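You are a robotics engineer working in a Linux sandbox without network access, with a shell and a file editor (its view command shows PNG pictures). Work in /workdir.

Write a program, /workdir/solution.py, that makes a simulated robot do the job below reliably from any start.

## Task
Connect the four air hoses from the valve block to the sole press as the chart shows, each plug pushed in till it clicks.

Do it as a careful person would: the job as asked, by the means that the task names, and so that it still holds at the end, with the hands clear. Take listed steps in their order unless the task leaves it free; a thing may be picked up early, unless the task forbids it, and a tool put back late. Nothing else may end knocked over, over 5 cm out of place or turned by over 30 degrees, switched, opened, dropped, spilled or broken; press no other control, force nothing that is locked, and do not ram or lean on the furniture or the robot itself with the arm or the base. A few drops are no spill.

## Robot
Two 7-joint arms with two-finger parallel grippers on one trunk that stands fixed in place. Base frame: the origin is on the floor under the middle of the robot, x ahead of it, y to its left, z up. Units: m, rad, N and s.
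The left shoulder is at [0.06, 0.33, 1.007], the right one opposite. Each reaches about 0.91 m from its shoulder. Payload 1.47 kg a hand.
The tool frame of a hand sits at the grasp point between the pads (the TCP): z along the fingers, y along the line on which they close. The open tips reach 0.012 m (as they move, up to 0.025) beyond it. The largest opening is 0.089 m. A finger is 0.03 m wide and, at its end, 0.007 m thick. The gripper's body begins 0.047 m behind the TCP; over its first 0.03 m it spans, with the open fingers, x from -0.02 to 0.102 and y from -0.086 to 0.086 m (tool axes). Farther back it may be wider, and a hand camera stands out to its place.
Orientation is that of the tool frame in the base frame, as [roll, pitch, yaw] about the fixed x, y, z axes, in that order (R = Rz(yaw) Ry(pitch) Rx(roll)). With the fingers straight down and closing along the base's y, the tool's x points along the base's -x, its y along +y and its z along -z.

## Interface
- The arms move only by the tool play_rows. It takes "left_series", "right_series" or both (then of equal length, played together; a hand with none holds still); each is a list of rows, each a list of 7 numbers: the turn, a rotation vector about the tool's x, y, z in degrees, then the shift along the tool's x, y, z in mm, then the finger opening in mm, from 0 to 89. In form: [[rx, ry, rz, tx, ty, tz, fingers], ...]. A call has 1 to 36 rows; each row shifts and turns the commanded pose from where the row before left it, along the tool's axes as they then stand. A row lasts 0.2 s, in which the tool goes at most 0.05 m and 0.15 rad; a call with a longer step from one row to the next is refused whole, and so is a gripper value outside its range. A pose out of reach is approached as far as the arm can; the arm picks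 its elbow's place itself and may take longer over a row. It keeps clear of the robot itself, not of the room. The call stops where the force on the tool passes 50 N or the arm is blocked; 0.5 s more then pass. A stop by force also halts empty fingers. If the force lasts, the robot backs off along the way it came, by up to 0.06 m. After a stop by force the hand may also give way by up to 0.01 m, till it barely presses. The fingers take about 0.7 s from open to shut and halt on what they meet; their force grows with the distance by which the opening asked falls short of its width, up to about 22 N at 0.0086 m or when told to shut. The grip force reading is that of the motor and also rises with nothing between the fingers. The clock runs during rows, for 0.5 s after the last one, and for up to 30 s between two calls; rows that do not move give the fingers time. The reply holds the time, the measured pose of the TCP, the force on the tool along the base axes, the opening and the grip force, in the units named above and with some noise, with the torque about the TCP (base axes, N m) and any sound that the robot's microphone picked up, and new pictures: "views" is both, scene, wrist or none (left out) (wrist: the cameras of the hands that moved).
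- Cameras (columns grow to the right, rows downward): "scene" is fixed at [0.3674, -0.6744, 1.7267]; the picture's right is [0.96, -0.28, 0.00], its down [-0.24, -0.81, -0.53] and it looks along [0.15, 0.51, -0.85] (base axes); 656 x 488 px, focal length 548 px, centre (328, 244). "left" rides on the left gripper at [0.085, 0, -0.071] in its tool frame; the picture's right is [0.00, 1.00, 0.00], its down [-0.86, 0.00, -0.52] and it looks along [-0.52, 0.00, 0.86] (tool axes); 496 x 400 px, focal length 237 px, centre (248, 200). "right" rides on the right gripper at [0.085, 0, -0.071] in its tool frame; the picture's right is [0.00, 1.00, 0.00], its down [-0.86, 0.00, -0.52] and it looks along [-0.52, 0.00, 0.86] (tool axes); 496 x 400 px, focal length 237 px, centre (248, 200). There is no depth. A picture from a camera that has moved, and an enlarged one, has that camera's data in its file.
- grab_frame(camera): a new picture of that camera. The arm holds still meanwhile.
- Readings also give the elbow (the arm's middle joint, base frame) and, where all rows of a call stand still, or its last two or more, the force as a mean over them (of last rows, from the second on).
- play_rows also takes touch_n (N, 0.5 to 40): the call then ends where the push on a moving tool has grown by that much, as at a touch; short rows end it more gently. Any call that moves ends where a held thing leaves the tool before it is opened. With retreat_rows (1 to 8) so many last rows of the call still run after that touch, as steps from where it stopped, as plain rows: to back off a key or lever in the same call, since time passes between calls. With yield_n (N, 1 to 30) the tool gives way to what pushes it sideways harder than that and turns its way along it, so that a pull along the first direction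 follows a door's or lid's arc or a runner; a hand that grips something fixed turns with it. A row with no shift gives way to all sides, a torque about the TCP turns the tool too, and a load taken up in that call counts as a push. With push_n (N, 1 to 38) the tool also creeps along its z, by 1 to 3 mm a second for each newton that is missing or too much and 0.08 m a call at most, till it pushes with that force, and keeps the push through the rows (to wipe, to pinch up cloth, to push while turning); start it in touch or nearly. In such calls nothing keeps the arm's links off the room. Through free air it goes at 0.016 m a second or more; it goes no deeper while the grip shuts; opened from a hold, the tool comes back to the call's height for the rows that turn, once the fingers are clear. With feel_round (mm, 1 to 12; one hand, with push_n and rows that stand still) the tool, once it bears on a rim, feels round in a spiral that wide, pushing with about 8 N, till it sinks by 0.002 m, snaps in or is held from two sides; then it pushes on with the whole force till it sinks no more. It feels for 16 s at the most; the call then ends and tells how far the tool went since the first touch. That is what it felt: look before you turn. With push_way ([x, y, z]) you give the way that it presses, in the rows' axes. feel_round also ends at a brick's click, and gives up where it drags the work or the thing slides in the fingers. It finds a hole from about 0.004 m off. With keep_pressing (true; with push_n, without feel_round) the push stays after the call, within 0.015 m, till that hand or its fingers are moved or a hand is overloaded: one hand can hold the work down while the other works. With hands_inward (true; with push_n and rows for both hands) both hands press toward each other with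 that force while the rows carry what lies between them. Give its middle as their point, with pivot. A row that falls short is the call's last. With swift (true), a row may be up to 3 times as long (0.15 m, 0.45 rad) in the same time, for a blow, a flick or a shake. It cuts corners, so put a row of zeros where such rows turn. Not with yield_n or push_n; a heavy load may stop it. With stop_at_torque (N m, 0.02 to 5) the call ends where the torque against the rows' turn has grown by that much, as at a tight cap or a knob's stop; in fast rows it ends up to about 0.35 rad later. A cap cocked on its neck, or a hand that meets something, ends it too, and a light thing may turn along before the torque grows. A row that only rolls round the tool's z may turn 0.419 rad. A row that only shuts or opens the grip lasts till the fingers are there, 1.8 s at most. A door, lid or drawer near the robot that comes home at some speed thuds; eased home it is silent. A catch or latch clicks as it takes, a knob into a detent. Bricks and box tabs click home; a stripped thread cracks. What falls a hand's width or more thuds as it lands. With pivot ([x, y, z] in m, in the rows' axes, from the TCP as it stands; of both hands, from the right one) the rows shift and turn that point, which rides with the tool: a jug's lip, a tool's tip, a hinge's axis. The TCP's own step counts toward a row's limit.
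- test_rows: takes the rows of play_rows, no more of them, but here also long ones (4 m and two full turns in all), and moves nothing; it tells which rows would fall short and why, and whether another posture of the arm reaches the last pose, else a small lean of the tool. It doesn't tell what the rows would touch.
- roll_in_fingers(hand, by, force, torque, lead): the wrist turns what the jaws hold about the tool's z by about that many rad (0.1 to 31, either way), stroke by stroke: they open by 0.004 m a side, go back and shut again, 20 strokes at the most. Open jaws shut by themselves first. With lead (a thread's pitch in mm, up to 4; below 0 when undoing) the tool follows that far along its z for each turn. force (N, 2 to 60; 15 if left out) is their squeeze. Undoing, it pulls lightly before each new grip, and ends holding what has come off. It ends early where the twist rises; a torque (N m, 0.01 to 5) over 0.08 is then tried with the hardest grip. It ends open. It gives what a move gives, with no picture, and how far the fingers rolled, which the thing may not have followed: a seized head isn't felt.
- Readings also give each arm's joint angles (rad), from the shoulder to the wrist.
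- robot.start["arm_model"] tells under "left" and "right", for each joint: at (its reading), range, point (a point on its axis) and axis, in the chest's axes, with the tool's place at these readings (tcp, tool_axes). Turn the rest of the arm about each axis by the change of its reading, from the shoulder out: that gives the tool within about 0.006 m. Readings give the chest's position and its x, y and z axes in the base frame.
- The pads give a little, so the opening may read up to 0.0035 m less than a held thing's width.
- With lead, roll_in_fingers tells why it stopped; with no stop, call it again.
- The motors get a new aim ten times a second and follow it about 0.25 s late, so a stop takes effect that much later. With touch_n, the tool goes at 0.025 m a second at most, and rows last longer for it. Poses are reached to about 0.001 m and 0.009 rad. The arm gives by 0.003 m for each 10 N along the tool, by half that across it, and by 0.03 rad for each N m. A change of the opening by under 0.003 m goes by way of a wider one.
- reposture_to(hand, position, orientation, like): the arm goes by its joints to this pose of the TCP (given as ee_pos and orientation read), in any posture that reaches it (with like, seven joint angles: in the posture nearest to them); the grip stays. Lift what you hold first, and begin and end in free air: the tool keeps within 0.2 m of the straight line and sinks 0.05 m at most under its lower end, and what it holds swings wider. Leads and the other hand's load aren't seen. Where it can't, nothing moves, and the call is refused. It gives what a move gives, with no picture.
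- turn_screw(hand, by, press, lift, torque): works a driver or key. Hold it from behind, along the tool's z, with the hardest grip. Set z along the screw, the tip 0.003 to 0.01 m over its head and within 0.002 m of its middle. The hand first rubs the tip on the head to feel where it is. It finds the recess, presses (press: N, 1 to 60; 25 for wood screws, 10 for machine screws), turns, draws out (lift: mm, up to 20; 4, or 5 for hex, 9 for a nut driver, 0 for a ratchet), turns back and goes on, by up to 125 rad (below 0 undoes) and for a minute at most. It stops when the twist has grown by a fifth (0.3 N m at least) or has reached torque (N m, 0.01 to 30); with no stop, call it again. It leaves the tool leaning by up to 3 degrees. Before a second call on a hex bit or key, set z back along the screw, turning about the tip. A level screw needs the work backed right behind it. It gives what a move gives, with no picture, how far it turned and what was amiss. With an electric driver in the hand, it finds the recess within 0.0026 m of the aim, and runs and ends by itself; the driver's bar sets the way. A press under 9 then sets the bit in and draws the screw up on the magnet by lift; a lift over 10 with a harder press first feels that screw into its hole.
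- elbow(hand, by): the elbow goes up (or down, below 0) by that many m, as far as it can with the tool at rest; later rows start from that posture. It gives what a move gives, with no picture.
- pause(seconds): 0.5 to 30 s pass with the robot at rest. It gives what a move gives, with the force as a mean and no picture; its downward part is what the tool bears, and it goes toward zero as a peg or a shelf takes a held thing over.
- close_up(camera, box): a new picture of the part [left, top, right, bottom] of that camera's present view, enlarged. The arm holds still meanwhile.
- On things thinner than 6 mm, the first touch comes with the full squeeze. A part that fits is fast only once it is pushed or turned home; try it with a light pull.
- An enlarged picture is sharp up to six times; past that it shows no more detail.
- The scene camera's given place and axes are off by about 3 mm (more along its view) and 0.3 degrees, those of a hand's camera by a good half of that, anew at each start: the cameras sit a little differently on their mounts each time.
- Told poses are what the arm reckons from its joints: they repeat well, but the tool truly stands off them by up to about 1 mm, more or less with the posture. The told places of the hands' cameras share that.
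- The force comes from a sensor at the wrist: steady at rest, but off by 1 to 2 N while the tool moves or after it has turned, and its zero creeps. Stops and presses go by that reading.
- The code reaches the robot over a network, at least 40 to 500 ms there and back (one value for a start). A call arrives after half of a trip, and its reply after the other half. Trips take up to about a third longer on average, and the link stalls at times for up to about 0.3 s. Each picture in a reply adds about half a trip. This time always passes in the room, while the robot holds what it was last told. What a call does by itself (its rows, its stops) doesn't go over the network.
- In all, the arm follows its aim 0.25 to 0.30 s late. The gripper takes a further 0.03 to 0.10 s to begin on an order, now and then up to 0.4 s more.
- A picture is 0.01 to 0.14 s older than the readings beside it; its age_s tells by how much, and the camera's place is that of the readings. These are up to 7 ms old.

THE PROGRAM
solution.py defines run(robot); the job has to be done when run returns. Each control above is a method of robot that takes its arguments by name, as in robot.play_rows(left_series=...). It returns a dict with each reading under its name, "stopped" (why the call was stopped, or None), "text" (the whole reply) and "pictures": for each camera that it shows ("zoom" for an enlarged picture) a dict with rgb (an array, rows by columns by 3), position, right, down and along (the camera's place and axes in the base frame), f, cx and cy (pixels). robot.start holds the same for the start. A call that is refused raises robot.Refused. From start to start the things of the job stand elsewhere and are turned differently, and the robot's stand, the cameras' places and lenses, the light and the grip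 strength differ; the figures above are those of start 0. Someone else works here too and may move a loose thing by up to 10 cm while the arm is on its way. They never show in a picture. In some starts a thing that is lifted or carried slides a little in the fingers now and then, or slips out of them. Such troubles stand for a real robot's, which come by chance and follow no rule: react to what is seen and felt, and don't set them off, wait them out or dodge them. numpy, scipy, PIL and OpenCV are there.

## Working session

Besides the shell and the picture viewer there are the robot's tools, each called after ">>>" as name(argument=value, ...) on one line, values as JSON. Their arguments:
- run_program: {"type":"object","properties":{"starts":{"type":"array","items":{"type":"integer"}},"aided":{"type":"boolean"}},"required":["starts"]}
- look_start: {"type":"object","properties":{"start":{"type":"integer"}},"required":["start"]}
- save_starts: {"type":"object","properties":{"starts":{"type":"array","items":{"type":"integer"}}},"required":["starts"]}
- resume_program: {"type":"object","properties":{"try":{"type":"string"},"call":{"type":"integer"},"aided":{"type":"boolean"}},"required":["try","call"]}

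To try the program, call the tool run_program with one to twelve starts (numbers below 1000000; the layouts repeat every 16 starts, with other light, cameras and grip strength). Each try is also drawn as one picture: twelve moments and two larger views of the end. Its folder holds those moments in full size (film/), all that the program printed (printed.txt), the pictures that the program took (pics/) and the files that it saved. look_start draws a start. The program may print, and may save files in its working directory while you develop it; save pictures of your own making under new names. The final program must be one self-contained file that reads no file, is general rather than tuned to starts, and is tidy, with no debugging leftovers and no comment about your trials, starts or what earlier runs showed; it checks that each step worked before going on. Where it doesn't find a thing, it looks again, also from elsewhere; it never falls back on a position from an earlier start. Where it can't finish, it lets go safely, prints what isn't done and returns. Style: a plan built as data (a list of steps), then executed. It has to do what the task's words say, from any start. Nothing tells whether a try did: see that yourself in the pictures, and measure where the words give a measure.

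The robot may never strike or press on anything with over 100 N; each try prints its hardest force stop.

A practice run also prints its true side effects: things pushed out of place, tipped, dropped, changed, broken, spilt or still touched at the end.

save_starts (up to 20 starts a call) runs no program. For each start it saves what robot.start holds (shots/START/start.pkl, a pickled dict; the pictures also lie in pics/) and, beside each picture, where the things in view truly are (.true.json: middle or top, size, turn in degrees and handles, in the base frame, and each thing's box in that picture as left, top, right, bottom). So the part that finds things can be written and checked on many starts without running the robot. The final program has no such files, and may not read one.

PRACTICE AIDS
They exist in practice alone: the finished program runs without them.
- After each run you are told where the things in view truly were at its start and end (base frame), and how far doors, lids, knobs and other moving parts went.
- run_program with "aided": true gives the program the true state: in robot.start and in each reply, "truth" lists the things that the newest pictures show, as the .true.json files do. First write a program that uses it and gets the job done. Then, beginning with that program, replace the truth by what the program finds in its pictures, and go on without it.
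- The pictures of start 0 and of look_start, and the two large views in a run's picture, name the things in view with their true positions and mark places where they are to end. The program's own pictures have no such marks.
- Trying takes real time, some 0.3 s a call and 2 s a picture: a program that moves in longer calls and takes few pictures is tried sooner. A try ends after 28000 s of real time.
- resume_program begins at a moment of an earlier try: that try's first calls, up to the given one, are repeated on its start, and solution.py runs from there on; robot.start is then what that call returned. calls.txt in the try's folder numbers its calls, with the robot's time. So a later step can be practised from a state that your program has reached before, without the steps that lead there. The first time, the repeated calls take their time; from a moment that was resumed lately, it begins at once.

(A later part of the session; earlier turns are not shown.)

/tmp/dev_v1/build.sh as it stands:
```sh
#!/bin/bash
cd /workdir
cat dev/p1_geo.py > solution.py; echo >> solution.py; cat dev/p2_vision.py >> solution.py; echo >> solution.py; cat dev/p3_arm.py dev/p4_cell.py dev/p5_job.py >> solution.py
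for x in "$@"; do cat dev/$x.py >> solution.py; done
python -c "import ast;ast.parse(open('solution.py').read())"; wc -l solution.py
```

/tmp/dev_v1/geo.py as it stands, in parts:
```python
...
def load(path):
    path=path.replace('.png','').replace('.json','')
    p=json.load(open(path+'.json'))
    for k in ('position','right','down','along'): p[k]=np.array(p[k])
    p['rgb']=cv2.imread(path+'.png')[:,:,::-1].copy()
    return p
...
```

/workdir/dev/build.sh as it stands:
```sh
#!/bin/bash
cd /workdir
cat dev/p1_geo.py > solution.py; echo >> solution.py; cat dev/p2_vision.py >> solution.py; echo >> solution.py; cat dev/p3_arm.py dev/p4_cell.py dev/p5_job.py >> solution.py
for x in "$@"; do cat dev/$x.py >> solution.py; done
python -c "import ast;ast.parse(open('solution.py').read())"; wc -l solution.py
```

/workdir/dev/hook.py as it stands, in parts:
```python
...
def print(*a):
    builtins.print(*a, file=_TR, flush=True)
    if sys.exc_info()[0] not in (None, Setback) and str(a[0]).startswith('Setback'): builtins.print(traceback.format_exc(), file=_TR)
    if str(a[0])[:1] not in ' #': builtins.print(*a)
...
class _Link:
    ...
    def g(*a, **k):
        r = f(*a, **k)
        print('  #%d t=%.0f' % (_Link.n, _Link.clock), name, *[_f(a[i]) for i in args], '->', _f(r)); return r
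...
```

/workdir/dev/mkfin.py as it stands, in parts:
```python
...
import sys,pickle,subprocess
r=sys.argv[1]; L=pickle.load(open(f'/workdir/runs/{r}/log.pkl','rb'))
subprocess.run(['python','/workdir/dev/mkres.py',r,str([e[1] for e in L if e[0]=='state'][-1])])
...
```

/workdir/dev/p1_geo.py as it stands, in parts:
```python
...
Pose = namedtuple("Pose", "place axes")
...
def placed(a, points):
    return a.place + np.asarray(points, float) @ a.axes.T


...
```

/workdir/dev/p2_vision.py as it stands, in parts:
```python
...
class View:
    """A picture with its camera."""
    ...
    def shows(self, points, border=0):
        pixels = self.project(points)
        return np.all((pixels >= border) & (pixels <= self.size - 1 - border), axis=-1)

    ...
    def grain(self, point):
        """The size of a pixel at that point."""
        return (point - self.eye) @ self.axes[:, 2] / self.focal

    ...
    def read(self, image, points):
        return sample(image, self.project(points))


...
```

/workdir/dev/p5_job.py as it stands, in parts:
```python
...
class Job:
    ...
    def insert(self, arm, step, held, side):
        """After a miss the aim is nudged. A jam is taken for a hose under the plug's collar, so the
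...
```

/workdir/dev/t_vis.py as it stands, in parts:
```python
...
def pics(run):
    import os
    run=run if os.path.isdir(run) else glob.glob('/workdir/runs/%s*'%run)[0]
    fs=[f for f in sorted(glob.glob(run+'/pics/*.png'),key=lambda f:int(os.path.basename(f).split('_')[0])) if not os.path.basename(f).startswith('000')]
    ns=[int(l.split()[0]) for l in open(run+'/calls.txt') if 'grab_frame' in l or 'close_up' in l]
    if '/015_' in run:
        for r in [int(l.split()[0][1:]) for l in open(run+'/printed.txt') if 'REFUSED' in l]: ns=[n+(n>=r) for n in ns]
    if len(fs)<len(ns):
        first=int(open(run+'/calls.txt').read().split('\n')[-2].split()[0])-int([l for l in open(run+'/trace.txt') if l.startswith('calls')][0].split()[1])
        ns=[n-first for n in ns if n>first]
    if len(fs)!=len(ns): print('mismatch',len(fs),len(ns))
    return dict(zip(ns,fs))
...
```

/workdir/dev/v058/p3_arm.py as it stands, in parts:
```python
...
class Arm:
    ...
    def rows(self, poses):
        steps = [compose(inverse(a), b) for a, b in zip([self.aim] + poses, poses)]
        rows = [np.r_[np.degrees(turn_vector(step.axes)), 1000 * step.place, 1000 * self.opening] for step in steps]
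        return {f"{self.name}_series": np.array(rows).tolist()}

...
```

View /tmp/m.png

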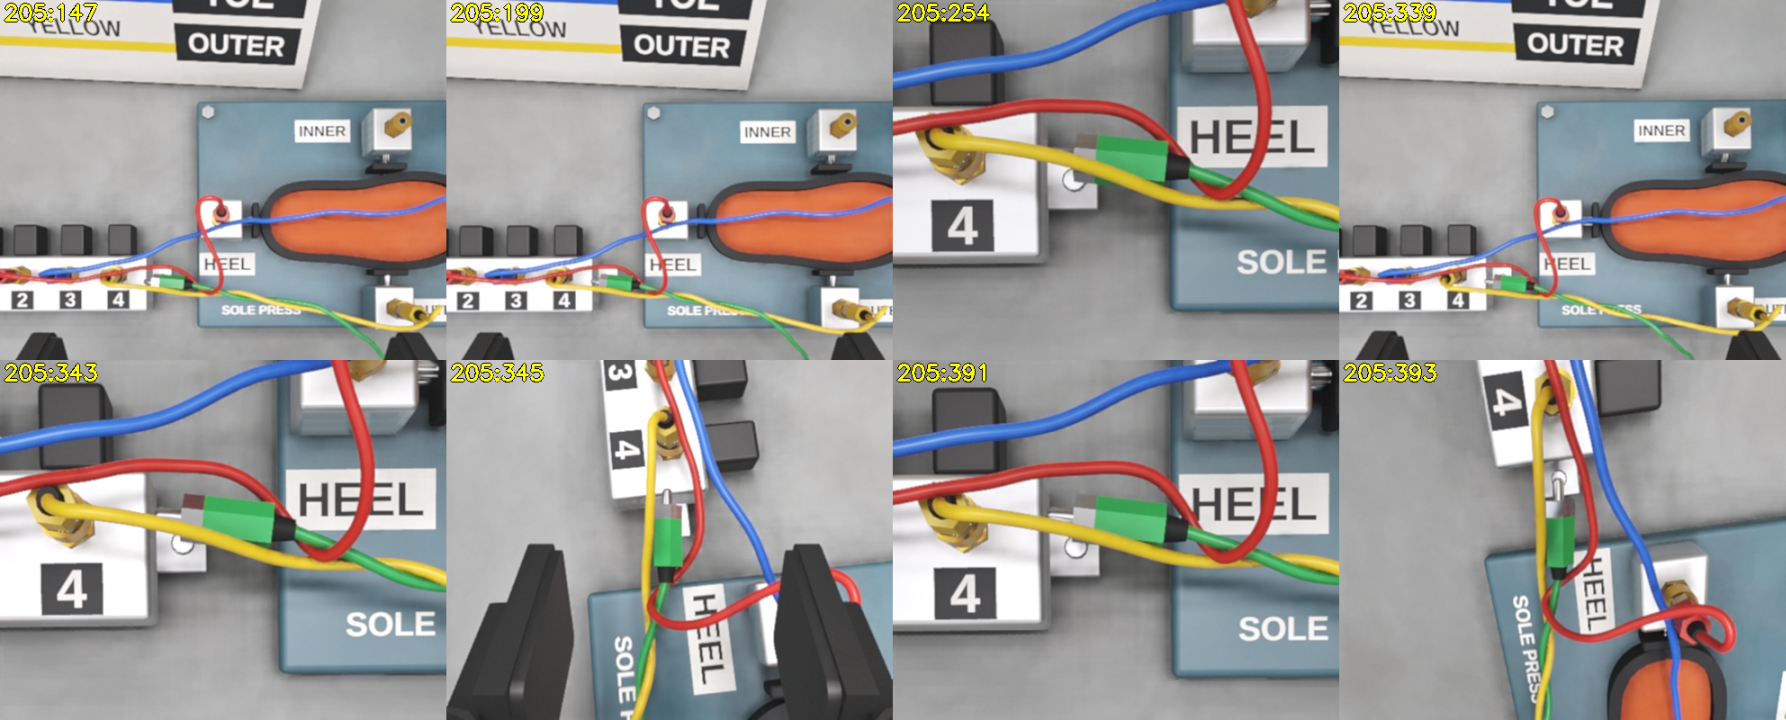

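```bash
cd /workdir; cat > dev/t_lay.py <<'E'
import sys; sys.path.insert(0,'dev')
from t_vis import *
runs={}
for r in sorted(glob.glob('runs/05[128]_*')+glob.glob('runs/061_*')):
    runs[int(r.split('start')[1])%16]=r
print(sorted(runs)); rows=[]
for k in sorted(runs):
    run=runs[k]; L=pickle.load(open(run+'/log.pkl','rb')); st=[x for x in L if x[0]=='state'][0]; pr=Pose(*st[2][1])
    first=min(int(l.split()[0][1:]) for l in open(run+'/trace.txt') if ' grip ' in l)
    P=pics(run); xs,ys=np.meshgrid(np.arange(-.07,-.32,-.0011),np.arange(.62,-.36,-.0011),indexing='ij')
    G=placed(pr,np.dstack([xs,ys,0*xs+.003])); best=np.full(xs.shape,9.); im=np.zeros(xs.shape+(3,))
    for n in P:
        if n>st[1]+3: continue
        v=View(load(P[n][:-4]))
        if v.eye[2]<1.2: continue
        c=v.read(v.rgb,G); g=v.grain(G)+9*~v.shows(G,2)+.01*(cv2.blur(c.max(2),(15,15))<75); m=g<best; im[m]=c[m]; best[m]=g[m]
    im=np.ascontiguousarray(np.clip(im[:,:,::-1],0,255).astype(np.uint8)); cv2.putText(im,str(k),(4,24),0,.9,(0,0,0),2); rows.append(im)
for i in (0,1):
    r=rows[8*i:8*i+8]; cv2.imwrite(f'/tmp/lay{i}.png',np.vstack([np.hstack(r[j:j+2]) for j in range(0,len(r)-1,2)]))
E
python dev/t_lay.py
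```

```text
[0, 1, 2, 3, 4, 5, 6, 7, 8, 9, 10, 11, 12, 13, 14, 15]
```

View /tmp/lay0.png

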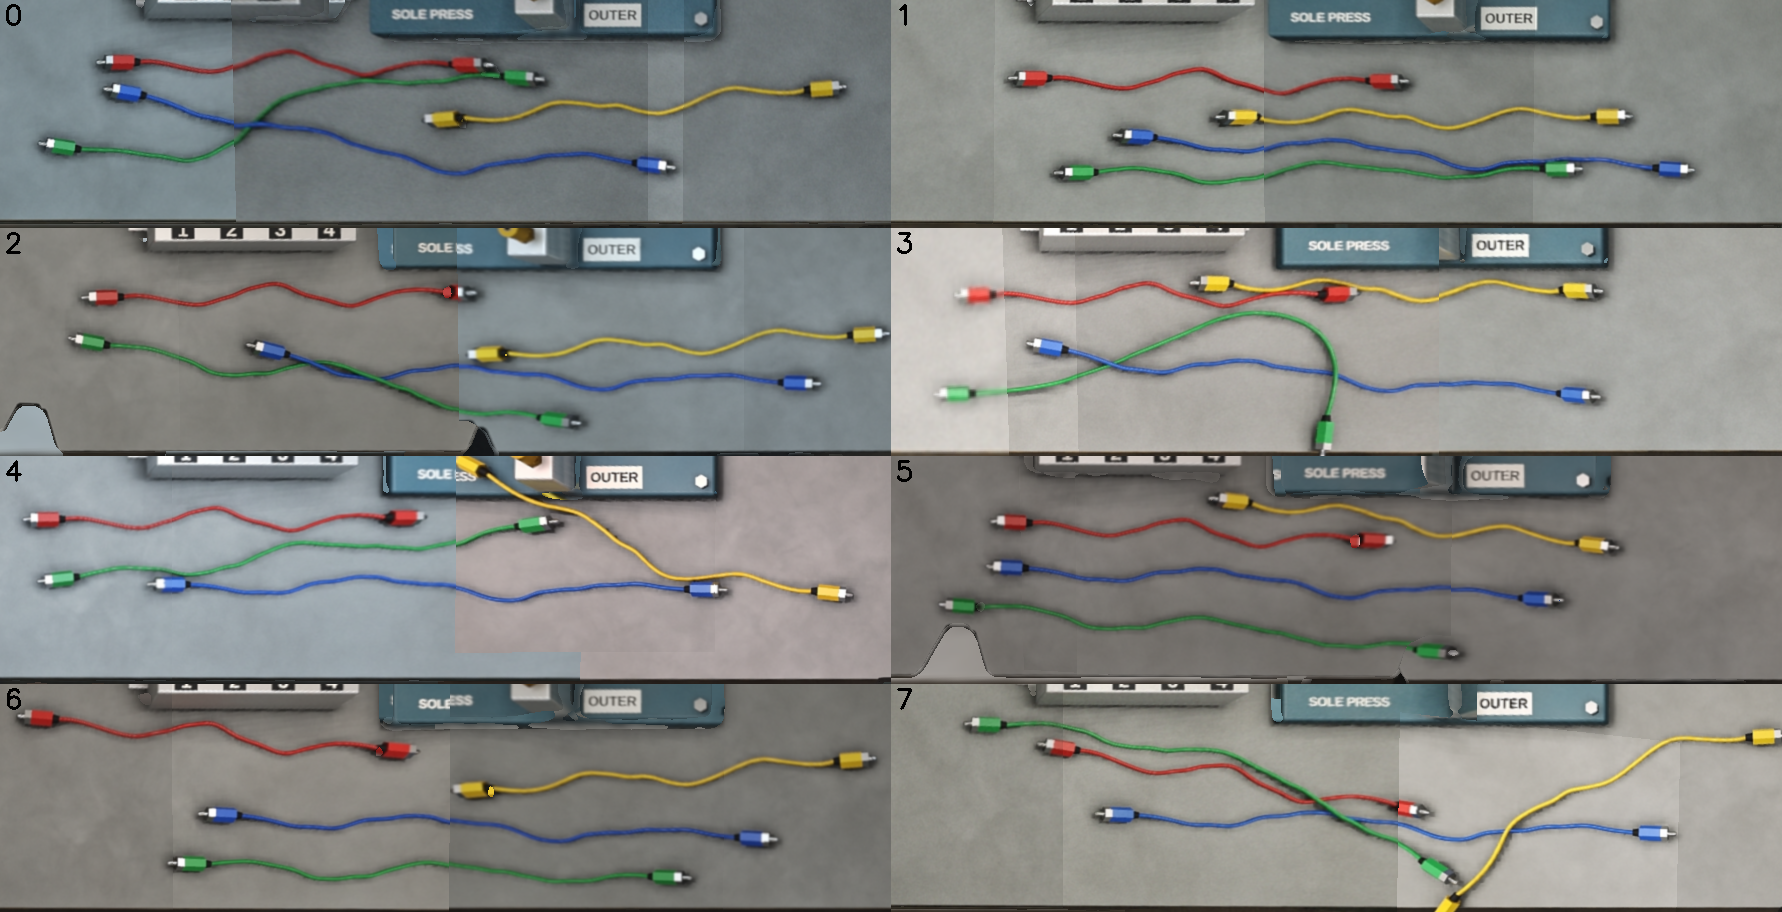

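View /tmp/lay1.png

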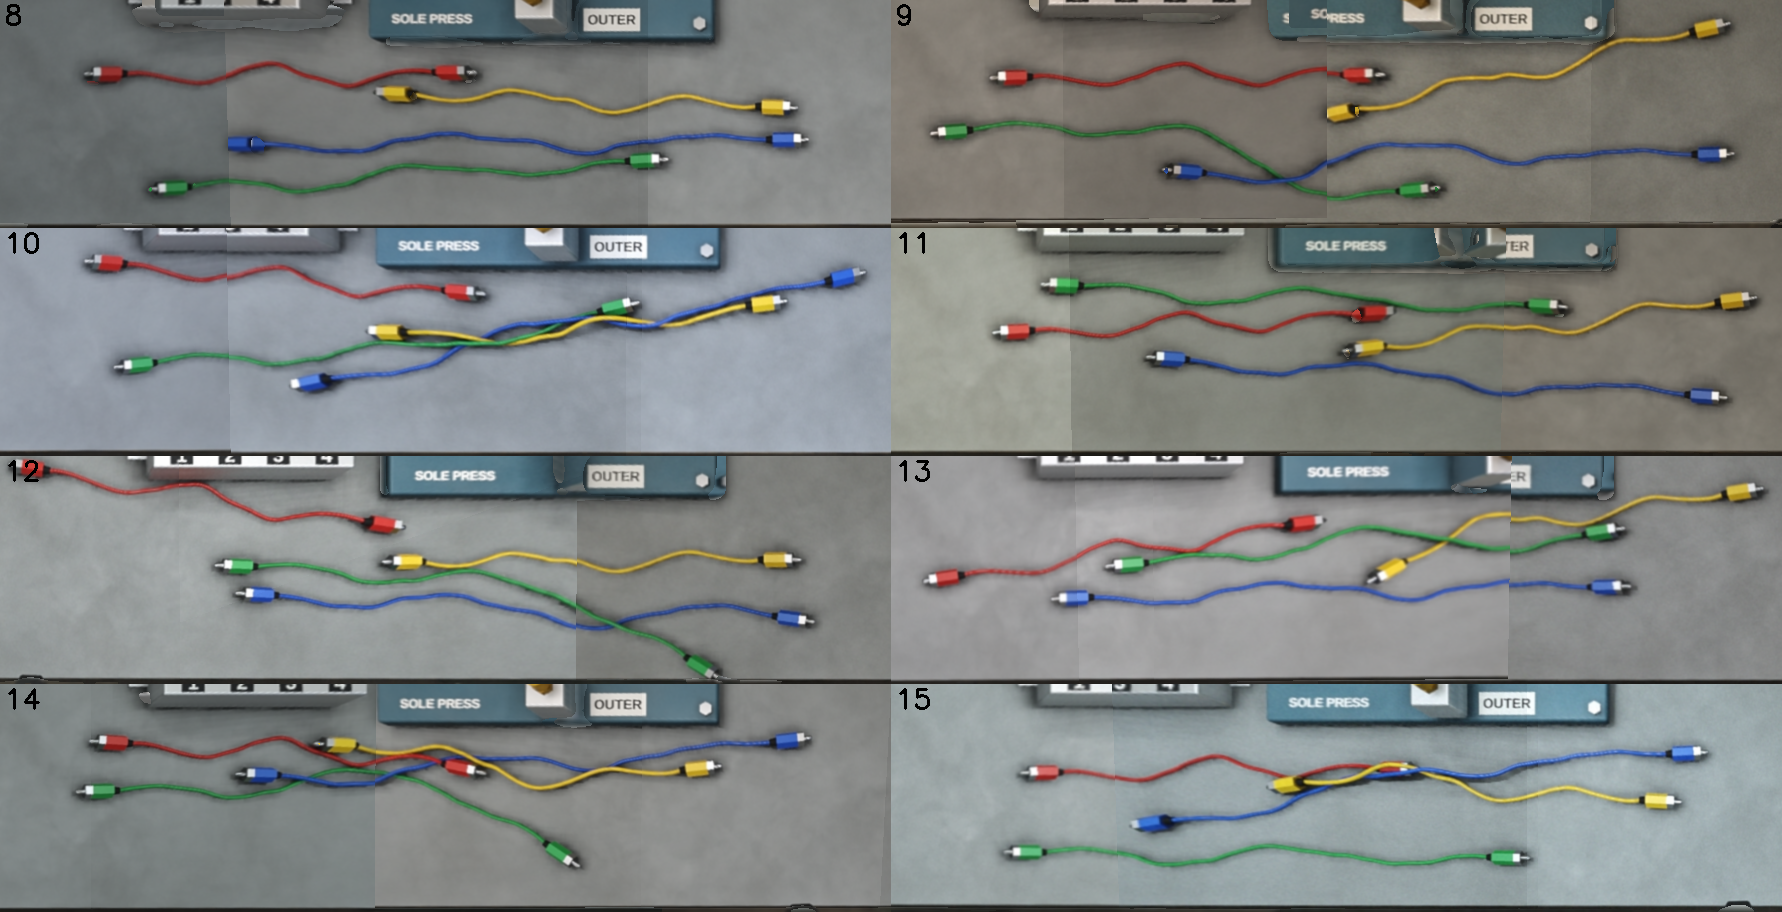

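```bash
cd /workdir && bash dev/build.sh && wc -l solution.py && grep -n -i "hook\|debug\|open(\|imwrite\|pickle" solution.py; python -m pyflakes solution.py 2>&1 | head; sed -n 1,420p solution.py
```

```text
1763 solution.py
1763 solution.py
1212:    def unhook(self, arm, pull):
1233:                        or count % 2 and self.unhook(arm, arm.force - free)):
python3.13: No module named pyflakes
"""Connect the four air hoses between the valve block and the sole press as the chart shows.

The plugs lie flat and the sockets point up. A hand therefore takes a plug leaning back over the
hose, swings it upright, lines the pin up with the socket by its own camera and pushes until the
latch is heard. Lengths are in metres, angles in radians and forces in newtons.
"""
import contextlib
import itertools
from collections import defaultdict, namedtuple

import cv2
import numpy as np
from scipy.optimize import least_squares
from scipy.sparse.csgraph import dijkstra
from scipy.spatial import KDTree
from scipy.spatial.transform import Rotation

HANDS = ("left", "right")
COLOURS = ("green", "red", "blue", "yellow")
AHEAD, LEFT, UP = np.eye(3)
BENCH_GUESS = 0.74          # a standard bench; its real height is measured

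# A plug, along its own z from the middle of the coloured hexagon toward the pin.
BODY, COLLAR, TIP, BOOT = 0.0115, 0.0185, 0.0285, -0.0195
FLAT, CORNER, PIN = 0.007, 0.00808, 0.0027      # radii
HOSE_RADIUS = 0.0023
SOCKET_RADIUS, RING_RADIUS, FOOT_RADIUS, SOCKET_HEIGHT = 0.0089, 0.004, 0.0095, 0.02

# The two fixtures in their own axes (x away from the worker, z up from the bench): the top of
# each socket, and their solid parts as boxes (x from, x to, y from, y to, height). The press's
# last two boxes keep the hands away from what stands behind it.
VALVE_BLOCK = dict(
    name="valve block",
    ports={"1": (0, 0.075, 0.056), "2": (0, 0.025, 0.056),
           "3": (0, -0.025, 0.056), "4": (0, -0.075, 0.056)},
    boxes=[(-0.037, 0.019, -0.105, 0.105, 0.036), (0.019, 0.054, -0.09, 0.09, 0.033),
           (-0.02, 0.002, -0.125, 0.125, 0.006)])
SOLE_PRESS = dict(
    name="sole press",
    ports={"INNER": (0.09, 0, 0.072), "OUTER": (-0.09, 0, 0.072),
           "HEEL": (0, 0.173, 0.072), "TOE": (0.004, -0.143, 0.072)},
    boxes=[(-0.117, 0.134, -0.171, 0.2, 0.012), (-0.055, 0.055, -0.103, 0.133, 0.028),
           (0.05, 0.11, -0.019, 0.019, 0.05), (-0.11, -0.05, -0.019, 0.019, 0.05),
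           (-0.019, 0.019, 0.133, 0.193, 0.05), (-0.019, 0.019, -0.162, -0.103, 0.05),
           (0.09, 0.175, -0.13, -0.083, 0.365), (0.175, 0.6, -0.2, 0.2, 0.3),
           (0.125, 0.6, 0.2, 0.8, 0.3)])

# The hand in tool axes.
FINGER_HALF, FINGER_END, FINGER_THICK = 0.015, 0.0248, 0.0075
WIDE_OPEN = 0.089
CAMERA_PLACE = np.array([0.085, 0, -0.071])
CAMERA_AXES = np.array([[0, 1, 0], [-0.8563, 0, -0.5165], [-0.5165, 0, 0.8563]]).T
FINGER_SLANT = 0.64                                     # of an open finger's back in the picture
OPEN_TIPS_SPAN = 0.104                                  # between their outer corners
OPEN_TIPS_MIDDLE = np.array([0, 0.0184, 0.1057])        # in camera axes

Pose = namedtuple("Pose", "place axes")


class Setback(Exception):
    """A step did not work; it may be tried again."""


def known_median(values):
    """The median of those values that are numbers."""
    return np.nan if np.isnan(values).all() else np.nanmedian(values)


def best_first(choices):
    """Tuples in the order of their first item, a cost."""
    return sorted(choices, key=lambda choice: choice[0])


# ---------------------------------------------------------------- geometry

def length(v):
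    return np.linalg.norm(v, axis=-1)


def unit(v):
    v = np.asarray(v, float)
    return v / np.maximum(length(v), 1e-12)[..., None]


def turn(vector):
    return cv2.Rodrigues(np.asarray(vector, float))[0]


def turn_vector(matrix):
    return cv2.Rodrigues(np.ascontiguousarray(matrix))[0][:, 0]


def heading(v):
    return np.arctan2(v[1], v[0])


def toward(angle):
    return np.array([np.cos(angle), np.sin(angle), 0.0])


def wrap(angle):
    return (angle + np.pi) % (2 * np.pi) - np.pi


def axes_from(z, near_x):
    z = unit(z)
    x = unit(near_x - z * (near_x @ z))
    return np.column_stack([x, np.cross(z, x), z])


def compose(a, b):
    return Pose(a.place + a.axes @ b.place, a.axes @ b.axes)


def inverse(a):
    return Pose(-a.axes.T @ a.place, a.axes.T)


def shifted(a, by):
    return Pose(a.place + by, a.axes)


def placed(a, points):
    return a.place + np.asarray(points, float) @ a.axes.T


def between(a, b, part):
    return Pose(a.place + part * (b.place - a.place),
                a.axes @ turn(part * turn_vector(a.axes.T @ b.axes)))


def subdivide(start, goals, step=0.025, swing=0.1):
    """The poses from start through all goals, in steps no longer than step and swing."""
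    poses = []
    for goal in goals:
        count = 1 + int(max(length(goal.place - start.place) / step,
                            length(turn_vector(start.axes.T @ goal.axes)) / swing))
        poses += [between(start, goal, (i + 1) / count) for i in range(count)]
        start = goal
    return poses


def nearest(poses, pose):
    """The index of the one among the poses that is most like this one."""
    return np.argmin([length(other.place - pose.place) + 0.1 * np.linalg.norm(other.axes - pose.axes)
                      for other in poses])


def looking(eye, target, high=0.0):
    """The tool pose that puts the hand's camera at eye, with target so high over mid picture."""
    along = unit(target - eye)
    right = unit(np.cross(-AHEAD, along))
    axes = np.column_stack([right, np.cross(along, right), along]) @ turn(-high * AHEAD) @ CAMERA_AXES.T
    axes = axes_from(axes[:, 2], axes[:, 0])
    return Pose(eye - axes @ CAMERA_PLACE, axes)

# ---------------------------------------------------------------- pictures

# Hue, half its range in degrees, and the least saturation.
TINTS = dict(red=(-3, 14, 0.3), yellow=(52, 11, 0.3), green=(137, 24, 0.3), blue=(224, 15, 0.36),
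             brass=(41, 13, 0.27), orange=(18, 12, 0.3))


class View:
    """A picture with its camera."""

    def __init__(self, shot, gains=1.0, offset=(0, 0, 0)):
        self.axes = np.column_stack([shot["right"], shot["down"], shot["along"]])
        self.eye = np.asarray(shot["position"]) + self.axes @ offset
        self.focal = shot["f"]
        self.centre = np.array([shot["cx"], shot["cy"]]) - 0.5
        self.rgb = cv2.GaussianBlur((shot["rgb"] * gains).astype(np.float32), (0, 0), 0.7)
        self.hsv = cv2.cvtColor(self.rgb, cv2.COLOR_RGB2HSV)
        self.bright = np.ascontiguousarray(self.hsv[..., 2])
        self.size = np.array(self.bright.shape[::-1])
        self.tints = {}

    def project(self, points):
        local = (points - self.eye) @ self.axes
        return self.centre + self.focal * local[..., :2] / np.maximum(local[..., 2:], 1e-3)

    def shows(self, points, border=0):
        pixels = self.project(points)
        return np.all((pixels >= border) & (pixels <= self.size - 1 - border), axis=-1)

    def ray(self, pixels):
        flat = (np.asarray(pixels) - self.centre) / self.focal
        return unit(flat @ self.axes[:, :2].T + self.axes[:, 2])

    def on_level(self, pixels, level):
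        ray = self.ray(pixels)
        return self.eye + ray * (level - self.eye[2]) / np.minimum(ray[..., 2:], -1e-3)

    def grain(self, point):
        """The size of a pixel at that point."""
        return (point - self.eye) @ self.axes[:, 2] / self.focal

    def tint(self, name):
        """How strongly each pixel has this colour."""
        if name not in self.tints:
            hue, spread, least = TINTS[name]
            off = np.abs((self.hsv[..., 0] - hue + 180) % 360 - 180)
            saturation = self.hsv[..., 1]
            self.tints[name] = (saturation * self.bright * np.clip((spread - off) / 4 + 0.5, 0, 1)
                                * np.clip(2 * saturation / least - 0.8, 0, 1))
        return self.tints[name]

    def mask(self, name):
        tint = self.tint(name)
        nearby = cv2.dilate(tint, np.ones((5, 5)))
        vivid = self.hsv[..., 1] > TINTS[name][2]
        return ((tint > np.maximum(14, 0.35 * nearby)) & vivid).astype(np.uint8)

    def cover(self, names, spread):
        return cv2.dilate(np.max([self.mask(name) for name in names], axis=0), np.ones((spread, spread)))

    def read(self, image, points):
        return sample(image, self.project(points))


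def sample(image, pixels):
    grid = np.asarray(pixels, np.float32)
    flat = grid.reshape(-1, grid.shape[-2], 2)
    return cv2.remap(np.asarray(image, np.float32), flat, None, cv2.INTER_LINEAR,
                     borderMode=cv2.BORDER_REPLICATE).reshape(grid.shape[:-1] + image.shape[2:])


def blobs(mask, least=1):
    """The pixels (column, row) of each connected part of a mask."""
    count, labels, stats, _ = cv2.connectedComponentsWithStats(mask.astype(np.uint8))
    found = []
    for label in range(1, count):
        left, top, width, height, area = stats[label]
        if area >= least:
            part = labels[top:top + height, left:left + width] == label
            found.append(np.argwhere(part)[:, ::-1] + (left, top))
    return found


def grey_gains(rgb):
    """The channel gains that take a camera's colour cast off the grey things that it sees."""
    pixels = rgb.reshape(-1, 3)[::5].astype(float)
    gains = np.ones(3)
    for tolerance in (0.25, 0.12):
        even = pixels * gains
        grey = (np.ptp(even, axis=1) < tolerance * even.max(1)) & (np.abs(even.max(1) - 155) < 85)
        if grey.any():
            gains = 1 / np.median(pixels[grey] / pixels[grey].mean(1, keepdims=True), axis=0)
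    return gains


def finger_corner(bright, near, side):
    """By how many pixels an open finger's back looks ragged, and the pixel of its tip's outer corner."""
    first, fine = near + (-side * 30, -14), 8
    rows, columns = np.mgrid[:44 * fine, :60 * fine] / fine
    patch = sample(bright, first + np.dstack([side * columns, rows]))
    patch -= np.percentile(patch, 8)
    behind = cv2.dilate(patch, np.ones((6 * fine + 1,) * 2))
    finger = max(blobs(patch < np.maximum(25, 0.4 * behind)), key=len)
    outer = np.zeros(len(patch))
    np.maximum.at(outer, finger[:, 1], finger[:, 0])
    top = np.argmax(np.bincount(finger[:, 1]) > 6 * fine)
    flank = np.arange(top + 3 * fine, min(top + 17 * fine, len(patch)))
    if top == 0 or len(flank) < 8 * fine:
        return np.inf, near
    low, corner, high = np.percentile(outer[flank] - FINGER_SLANT * (flank - top), (20, 50, 80))
    return (high - low) / fine, first + np.array([side * corner, top]) / fine


def mount_offset(views):
    """How far a hand's camera sits from its told place, judged by the open fingertips, or None."""
    view, pictures = views[0], [view.bright for view in views]
    corners = []
    for side in (-1, 1):
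        tip = OPEN_TIPS_MIDDLE + (side * OPEN_TIPS_SPAN / 2, 0, 0)
        ragged, corner = best_first(finger_corner(bright, view.centre + view.focal * tip[:2] / tip[2], side)
                                    for bright in pictures + [np.max(pictures, axis=0)])[0]
        if ragged > 0.8:
            return None
        corners.append(corner)
    span, skew = corners[1] - corners[0]
    middle = np.r_[np.mean(corners, axis=0) - view.centre, view.focal] * OPEN_TIPS_SPAN / span
    return OPEN_TIPS_MIDDLE - middle if abs(skew) < 2.5 else None


# ---------------------------------------------------------------- finding the fixtures

def spot_fixture(view, fixture, bench):
    """The rough pose of a fixture from the pattern of its brass sockets, or None."""
    pattern = np.array(list(fixture["ports"].values()))
    level = bench + pattern[0, 2] - SOCKET_HEIGHT / 2
    spots = []
    for blob in blobs(cv2.morphologyEx(view.mask("brass"), cv2.MORPH_CLOSE, np.ones((2, 2))), 6):
        spot = view.on_level(blob.mean(0), level)
        if 0.009 < (np.ptp(blob, axis=0).max() + 1) * view.grain(spot) < 0.045:
            spots.append(spot)
    best, least = None, 0.008
    span = pattern[-1] - pattern[0]
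    for first, last in itertools.permutations(spots, 2):
        yaw = wrap(heading(last - first) - heading(span))
        if abs(length(last - first) - length(span)) > 0.015 or abs(yaw) > np.pi / 3:
            continue
        axes = turn(yaw * UP)
        pose = Pose((first + last - axes @ (pattern[0] + pattern[-1])) / 2, axes)
        miss = length(placed(pose, pattern)[:, None] - spots).min(1).max()
        if miss < least:
            best, least = Pose(np.r_[pose.place[:2], bench], axes), miss
    return best


def socket_mouth(view, near, reach):
    """The pixel of the socket's hole nearest to a point, and how clearly it shows (up to 1)."""
    cell = 0.0005
    half = int((reach + 0.01) / cell)
    rows, columns = np.mgrid[-half:half + 1, -half:half + 1] * cell
    grid = near + np.dstack([rows, columns, 0 * rows])
    brass = view.read(np.maximum(view.tint("brass"), view.tint("yellow")), grid)      # glare turns it yellow
    brass /= np.maximum(cv2.dilate(brass, np.ones((15, 15))), 30)
    radius = np.hypot(*np.mgrid[-18:19, -18:19]) * cell
    face, hole = (radius > 0.005) & (radius < 0.008), radius < 0.003
    inside = cv2.filter2D(brass, -1, hole / hole.sum())
    angle = np.arctan2(*np.mgrid[-18:19, -18:19])
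    sectors = [face & (np.cos(angle - k * np.pi / 3) > 0.8) for k in range(6)]
    around = np.array([cv2.filter2D(brass, -1, sector / sector.sum()) for sector in sectors])
    score = cv2.GaussianBlur((around.min(0) + around.mean(0)) / 2 - inside, (0, 0), 1)
    best = np.unravel_index(score.argmax(), score.shape)
    return view.project(grid[best]), score[best]


def measure_fixture(view, fixture, rough):
    """The pose of a fixture, with the bench's height, from the holes of its sockets, or None."""
    pattern = np.array(list(fixture["ports"].values()))
    mouths = [socket_mouth(view, port, 0.018) for port in placed(rough, pattern)]
    seen = [score > 0.3 for _, score in mouths]
    if sum(seen) < 3:
        return None
    pixels = np.array([pixel for pixel, _ in mouths])[seen]

    def pose(x):
        return Pose(rough.place + x[:3], turn(x[3] * UP) @ rough.axes)

    fit = least_squares(lambda x: (view.project(placed(pose(x), pattern[seen])) - pixels).ravel(),
                        np.zeros(4))
    return pose(fit.x) if np.abs(fit.fun).max() * view.grain(rough.place) < 0.0015 else None


# ---------------------------------------------------------------- reading the chart

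def print_pattern(ink):
    """Lettering cut to its outline and scaled, so that two can be compared by a dot product."""
    left, top, width, height = cv2.boundingRect(ink.astype(np.uint8))
    if width < 3 or height < 3:
        return np.zeros(32 * 96)
    cut = ink[top:top + height, left:left + width].astype(np.float32)
    cut = cv2.GaussianBlur(cut, (0, 0), height / 12, borderType=cv2.BORDER_CONSTANT)
    cut = cv2.resize(cut, (96, 32), interpolation=cv2.INTER_AREA).ravel()
    return unit(cut - cut.mean())


def read_labels(cells, words):
    """Which of the words stands in each black cell, or None where that isn't plain."""
    seen, known = [], []
    for cell in cells:
        dark = cell < np.mean(np.percentile(cell, (5, 95)))
        parts = blobs(dark, 50)
        if not parts:
            return None
        box = np.zeros(cell.shape, np.uint8)
        cv2.fillConvexPoly(box, cv2.convexHull(max(parts, key=len).astype(np.int32)), 1)
        seen.append(print_pattern(cv2.erode(box, np.ones((7, 7)), borderValue=0) & ~dark))
    for word in words:
        sheet = np.zeros((120, 500), np.uint8)
        cv2.putText(sheet, word, (20, 95), cv2.FONT_HERSHEY_SIMPLEX, 3, 1, 11)
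        known.append(print_pattern(sheet))
    likeness = np.array(seen) @ np.array(known).T
    ranked = sorted((sum(likeness[row, k] for row, k in enumerate(order)), order)
                    for order in itertools.permutations(range(len(words))))
    (second, _), (best, order) = ranked[-2:]
    plain = min(likeness[row, k] for row, k in enumerate(order)) > 0.5 and best > second + 0.2
    return [words[k] for k in order] if plain else None


def read_chart(view):
    """The chart's rows, one for each valve in turn, as (valve, hose colour, cylinder), or None."""
    bars = []
    for colour in COLOURS:
        lines = []
        for blob in blobs(view.mask(colour), 80):
            short, long = sorted(cv2.minAreaRect(blob.astype(np.float32))[1])
            if 7 * short < long < 40 * short and len(blob) > 0.7 * (short + 1) * (long + 1):
                middle = blob.mean(0)
                along = np.linalg.svd(blob - middle, full_matrices=False)[2][0]
                along *= np.sign((view.ray(middle - along) - view.ray(middle + along)) @ LEFT)
                lines.append((len(blob), colour, [middle - along * long / 2, middle + along * long / 2]))
        if not lines:
            return None
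        bars.append(max(lines, key=lambda line: line[0])[1:])
    across = bars[0][1][1] - bars[0][1][0]
    bars.sort(key=lambda bar: bar[1][0] @ (-across[1], across[0]))
    ends = np.float32([end for _, pair in bars for end in pair])
    square = np.float32([(x, 50 + 80 * row) for row in range(4) for x in (110, 430)])
    warp = cv2.findHomography(ends, square)[0]
    if warp is None or length(cv2.perspectiveTransform(ends[None], warp)[0] - square).max() > 10:
        return None
    rows = np.split(cv2.warpPerspective(view.bright, warp, (660, 320), borderValue=255), 4)
    cylinders = read_labels([row[:, 430:635] for row in rows], list(SOLE_PRESS["ports"]))
    return cylinders and list(zip(VALVE_BLOCK["ports"], [colour for colour, _ in bars], cylinders))


# ---------------------------------------------------------------- finding plugs

def spot_plugs(view, colour, level):
    """Rough poses of the plugs of one colour, taken to lie flat with their axis at that level."""
    mask = view.mask(colour)
    fine = cv2.resize(mask.astype(np.float32), None, fx=2, fy=2, interpolation=cv2.INTER_CUBIC) > 0.5
    pixels = np.dstack(np.meshgrid(np.arange(view.size[0]), np.arange(view.size[1])))
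    grain = cv2.resize(np.minimum(view.grain(view.on_level(pixels, level)), 0.004), None, fx=2, fy=2)
    thickness = cv2.distanceTransform(fine.astype(np.uint8), cv2.DIST_L2, 5) * grain / 2
    angles = np.radians(np.arange(0, 360, 4))
    along = np.array([toward(angle) for angle in angles])
```

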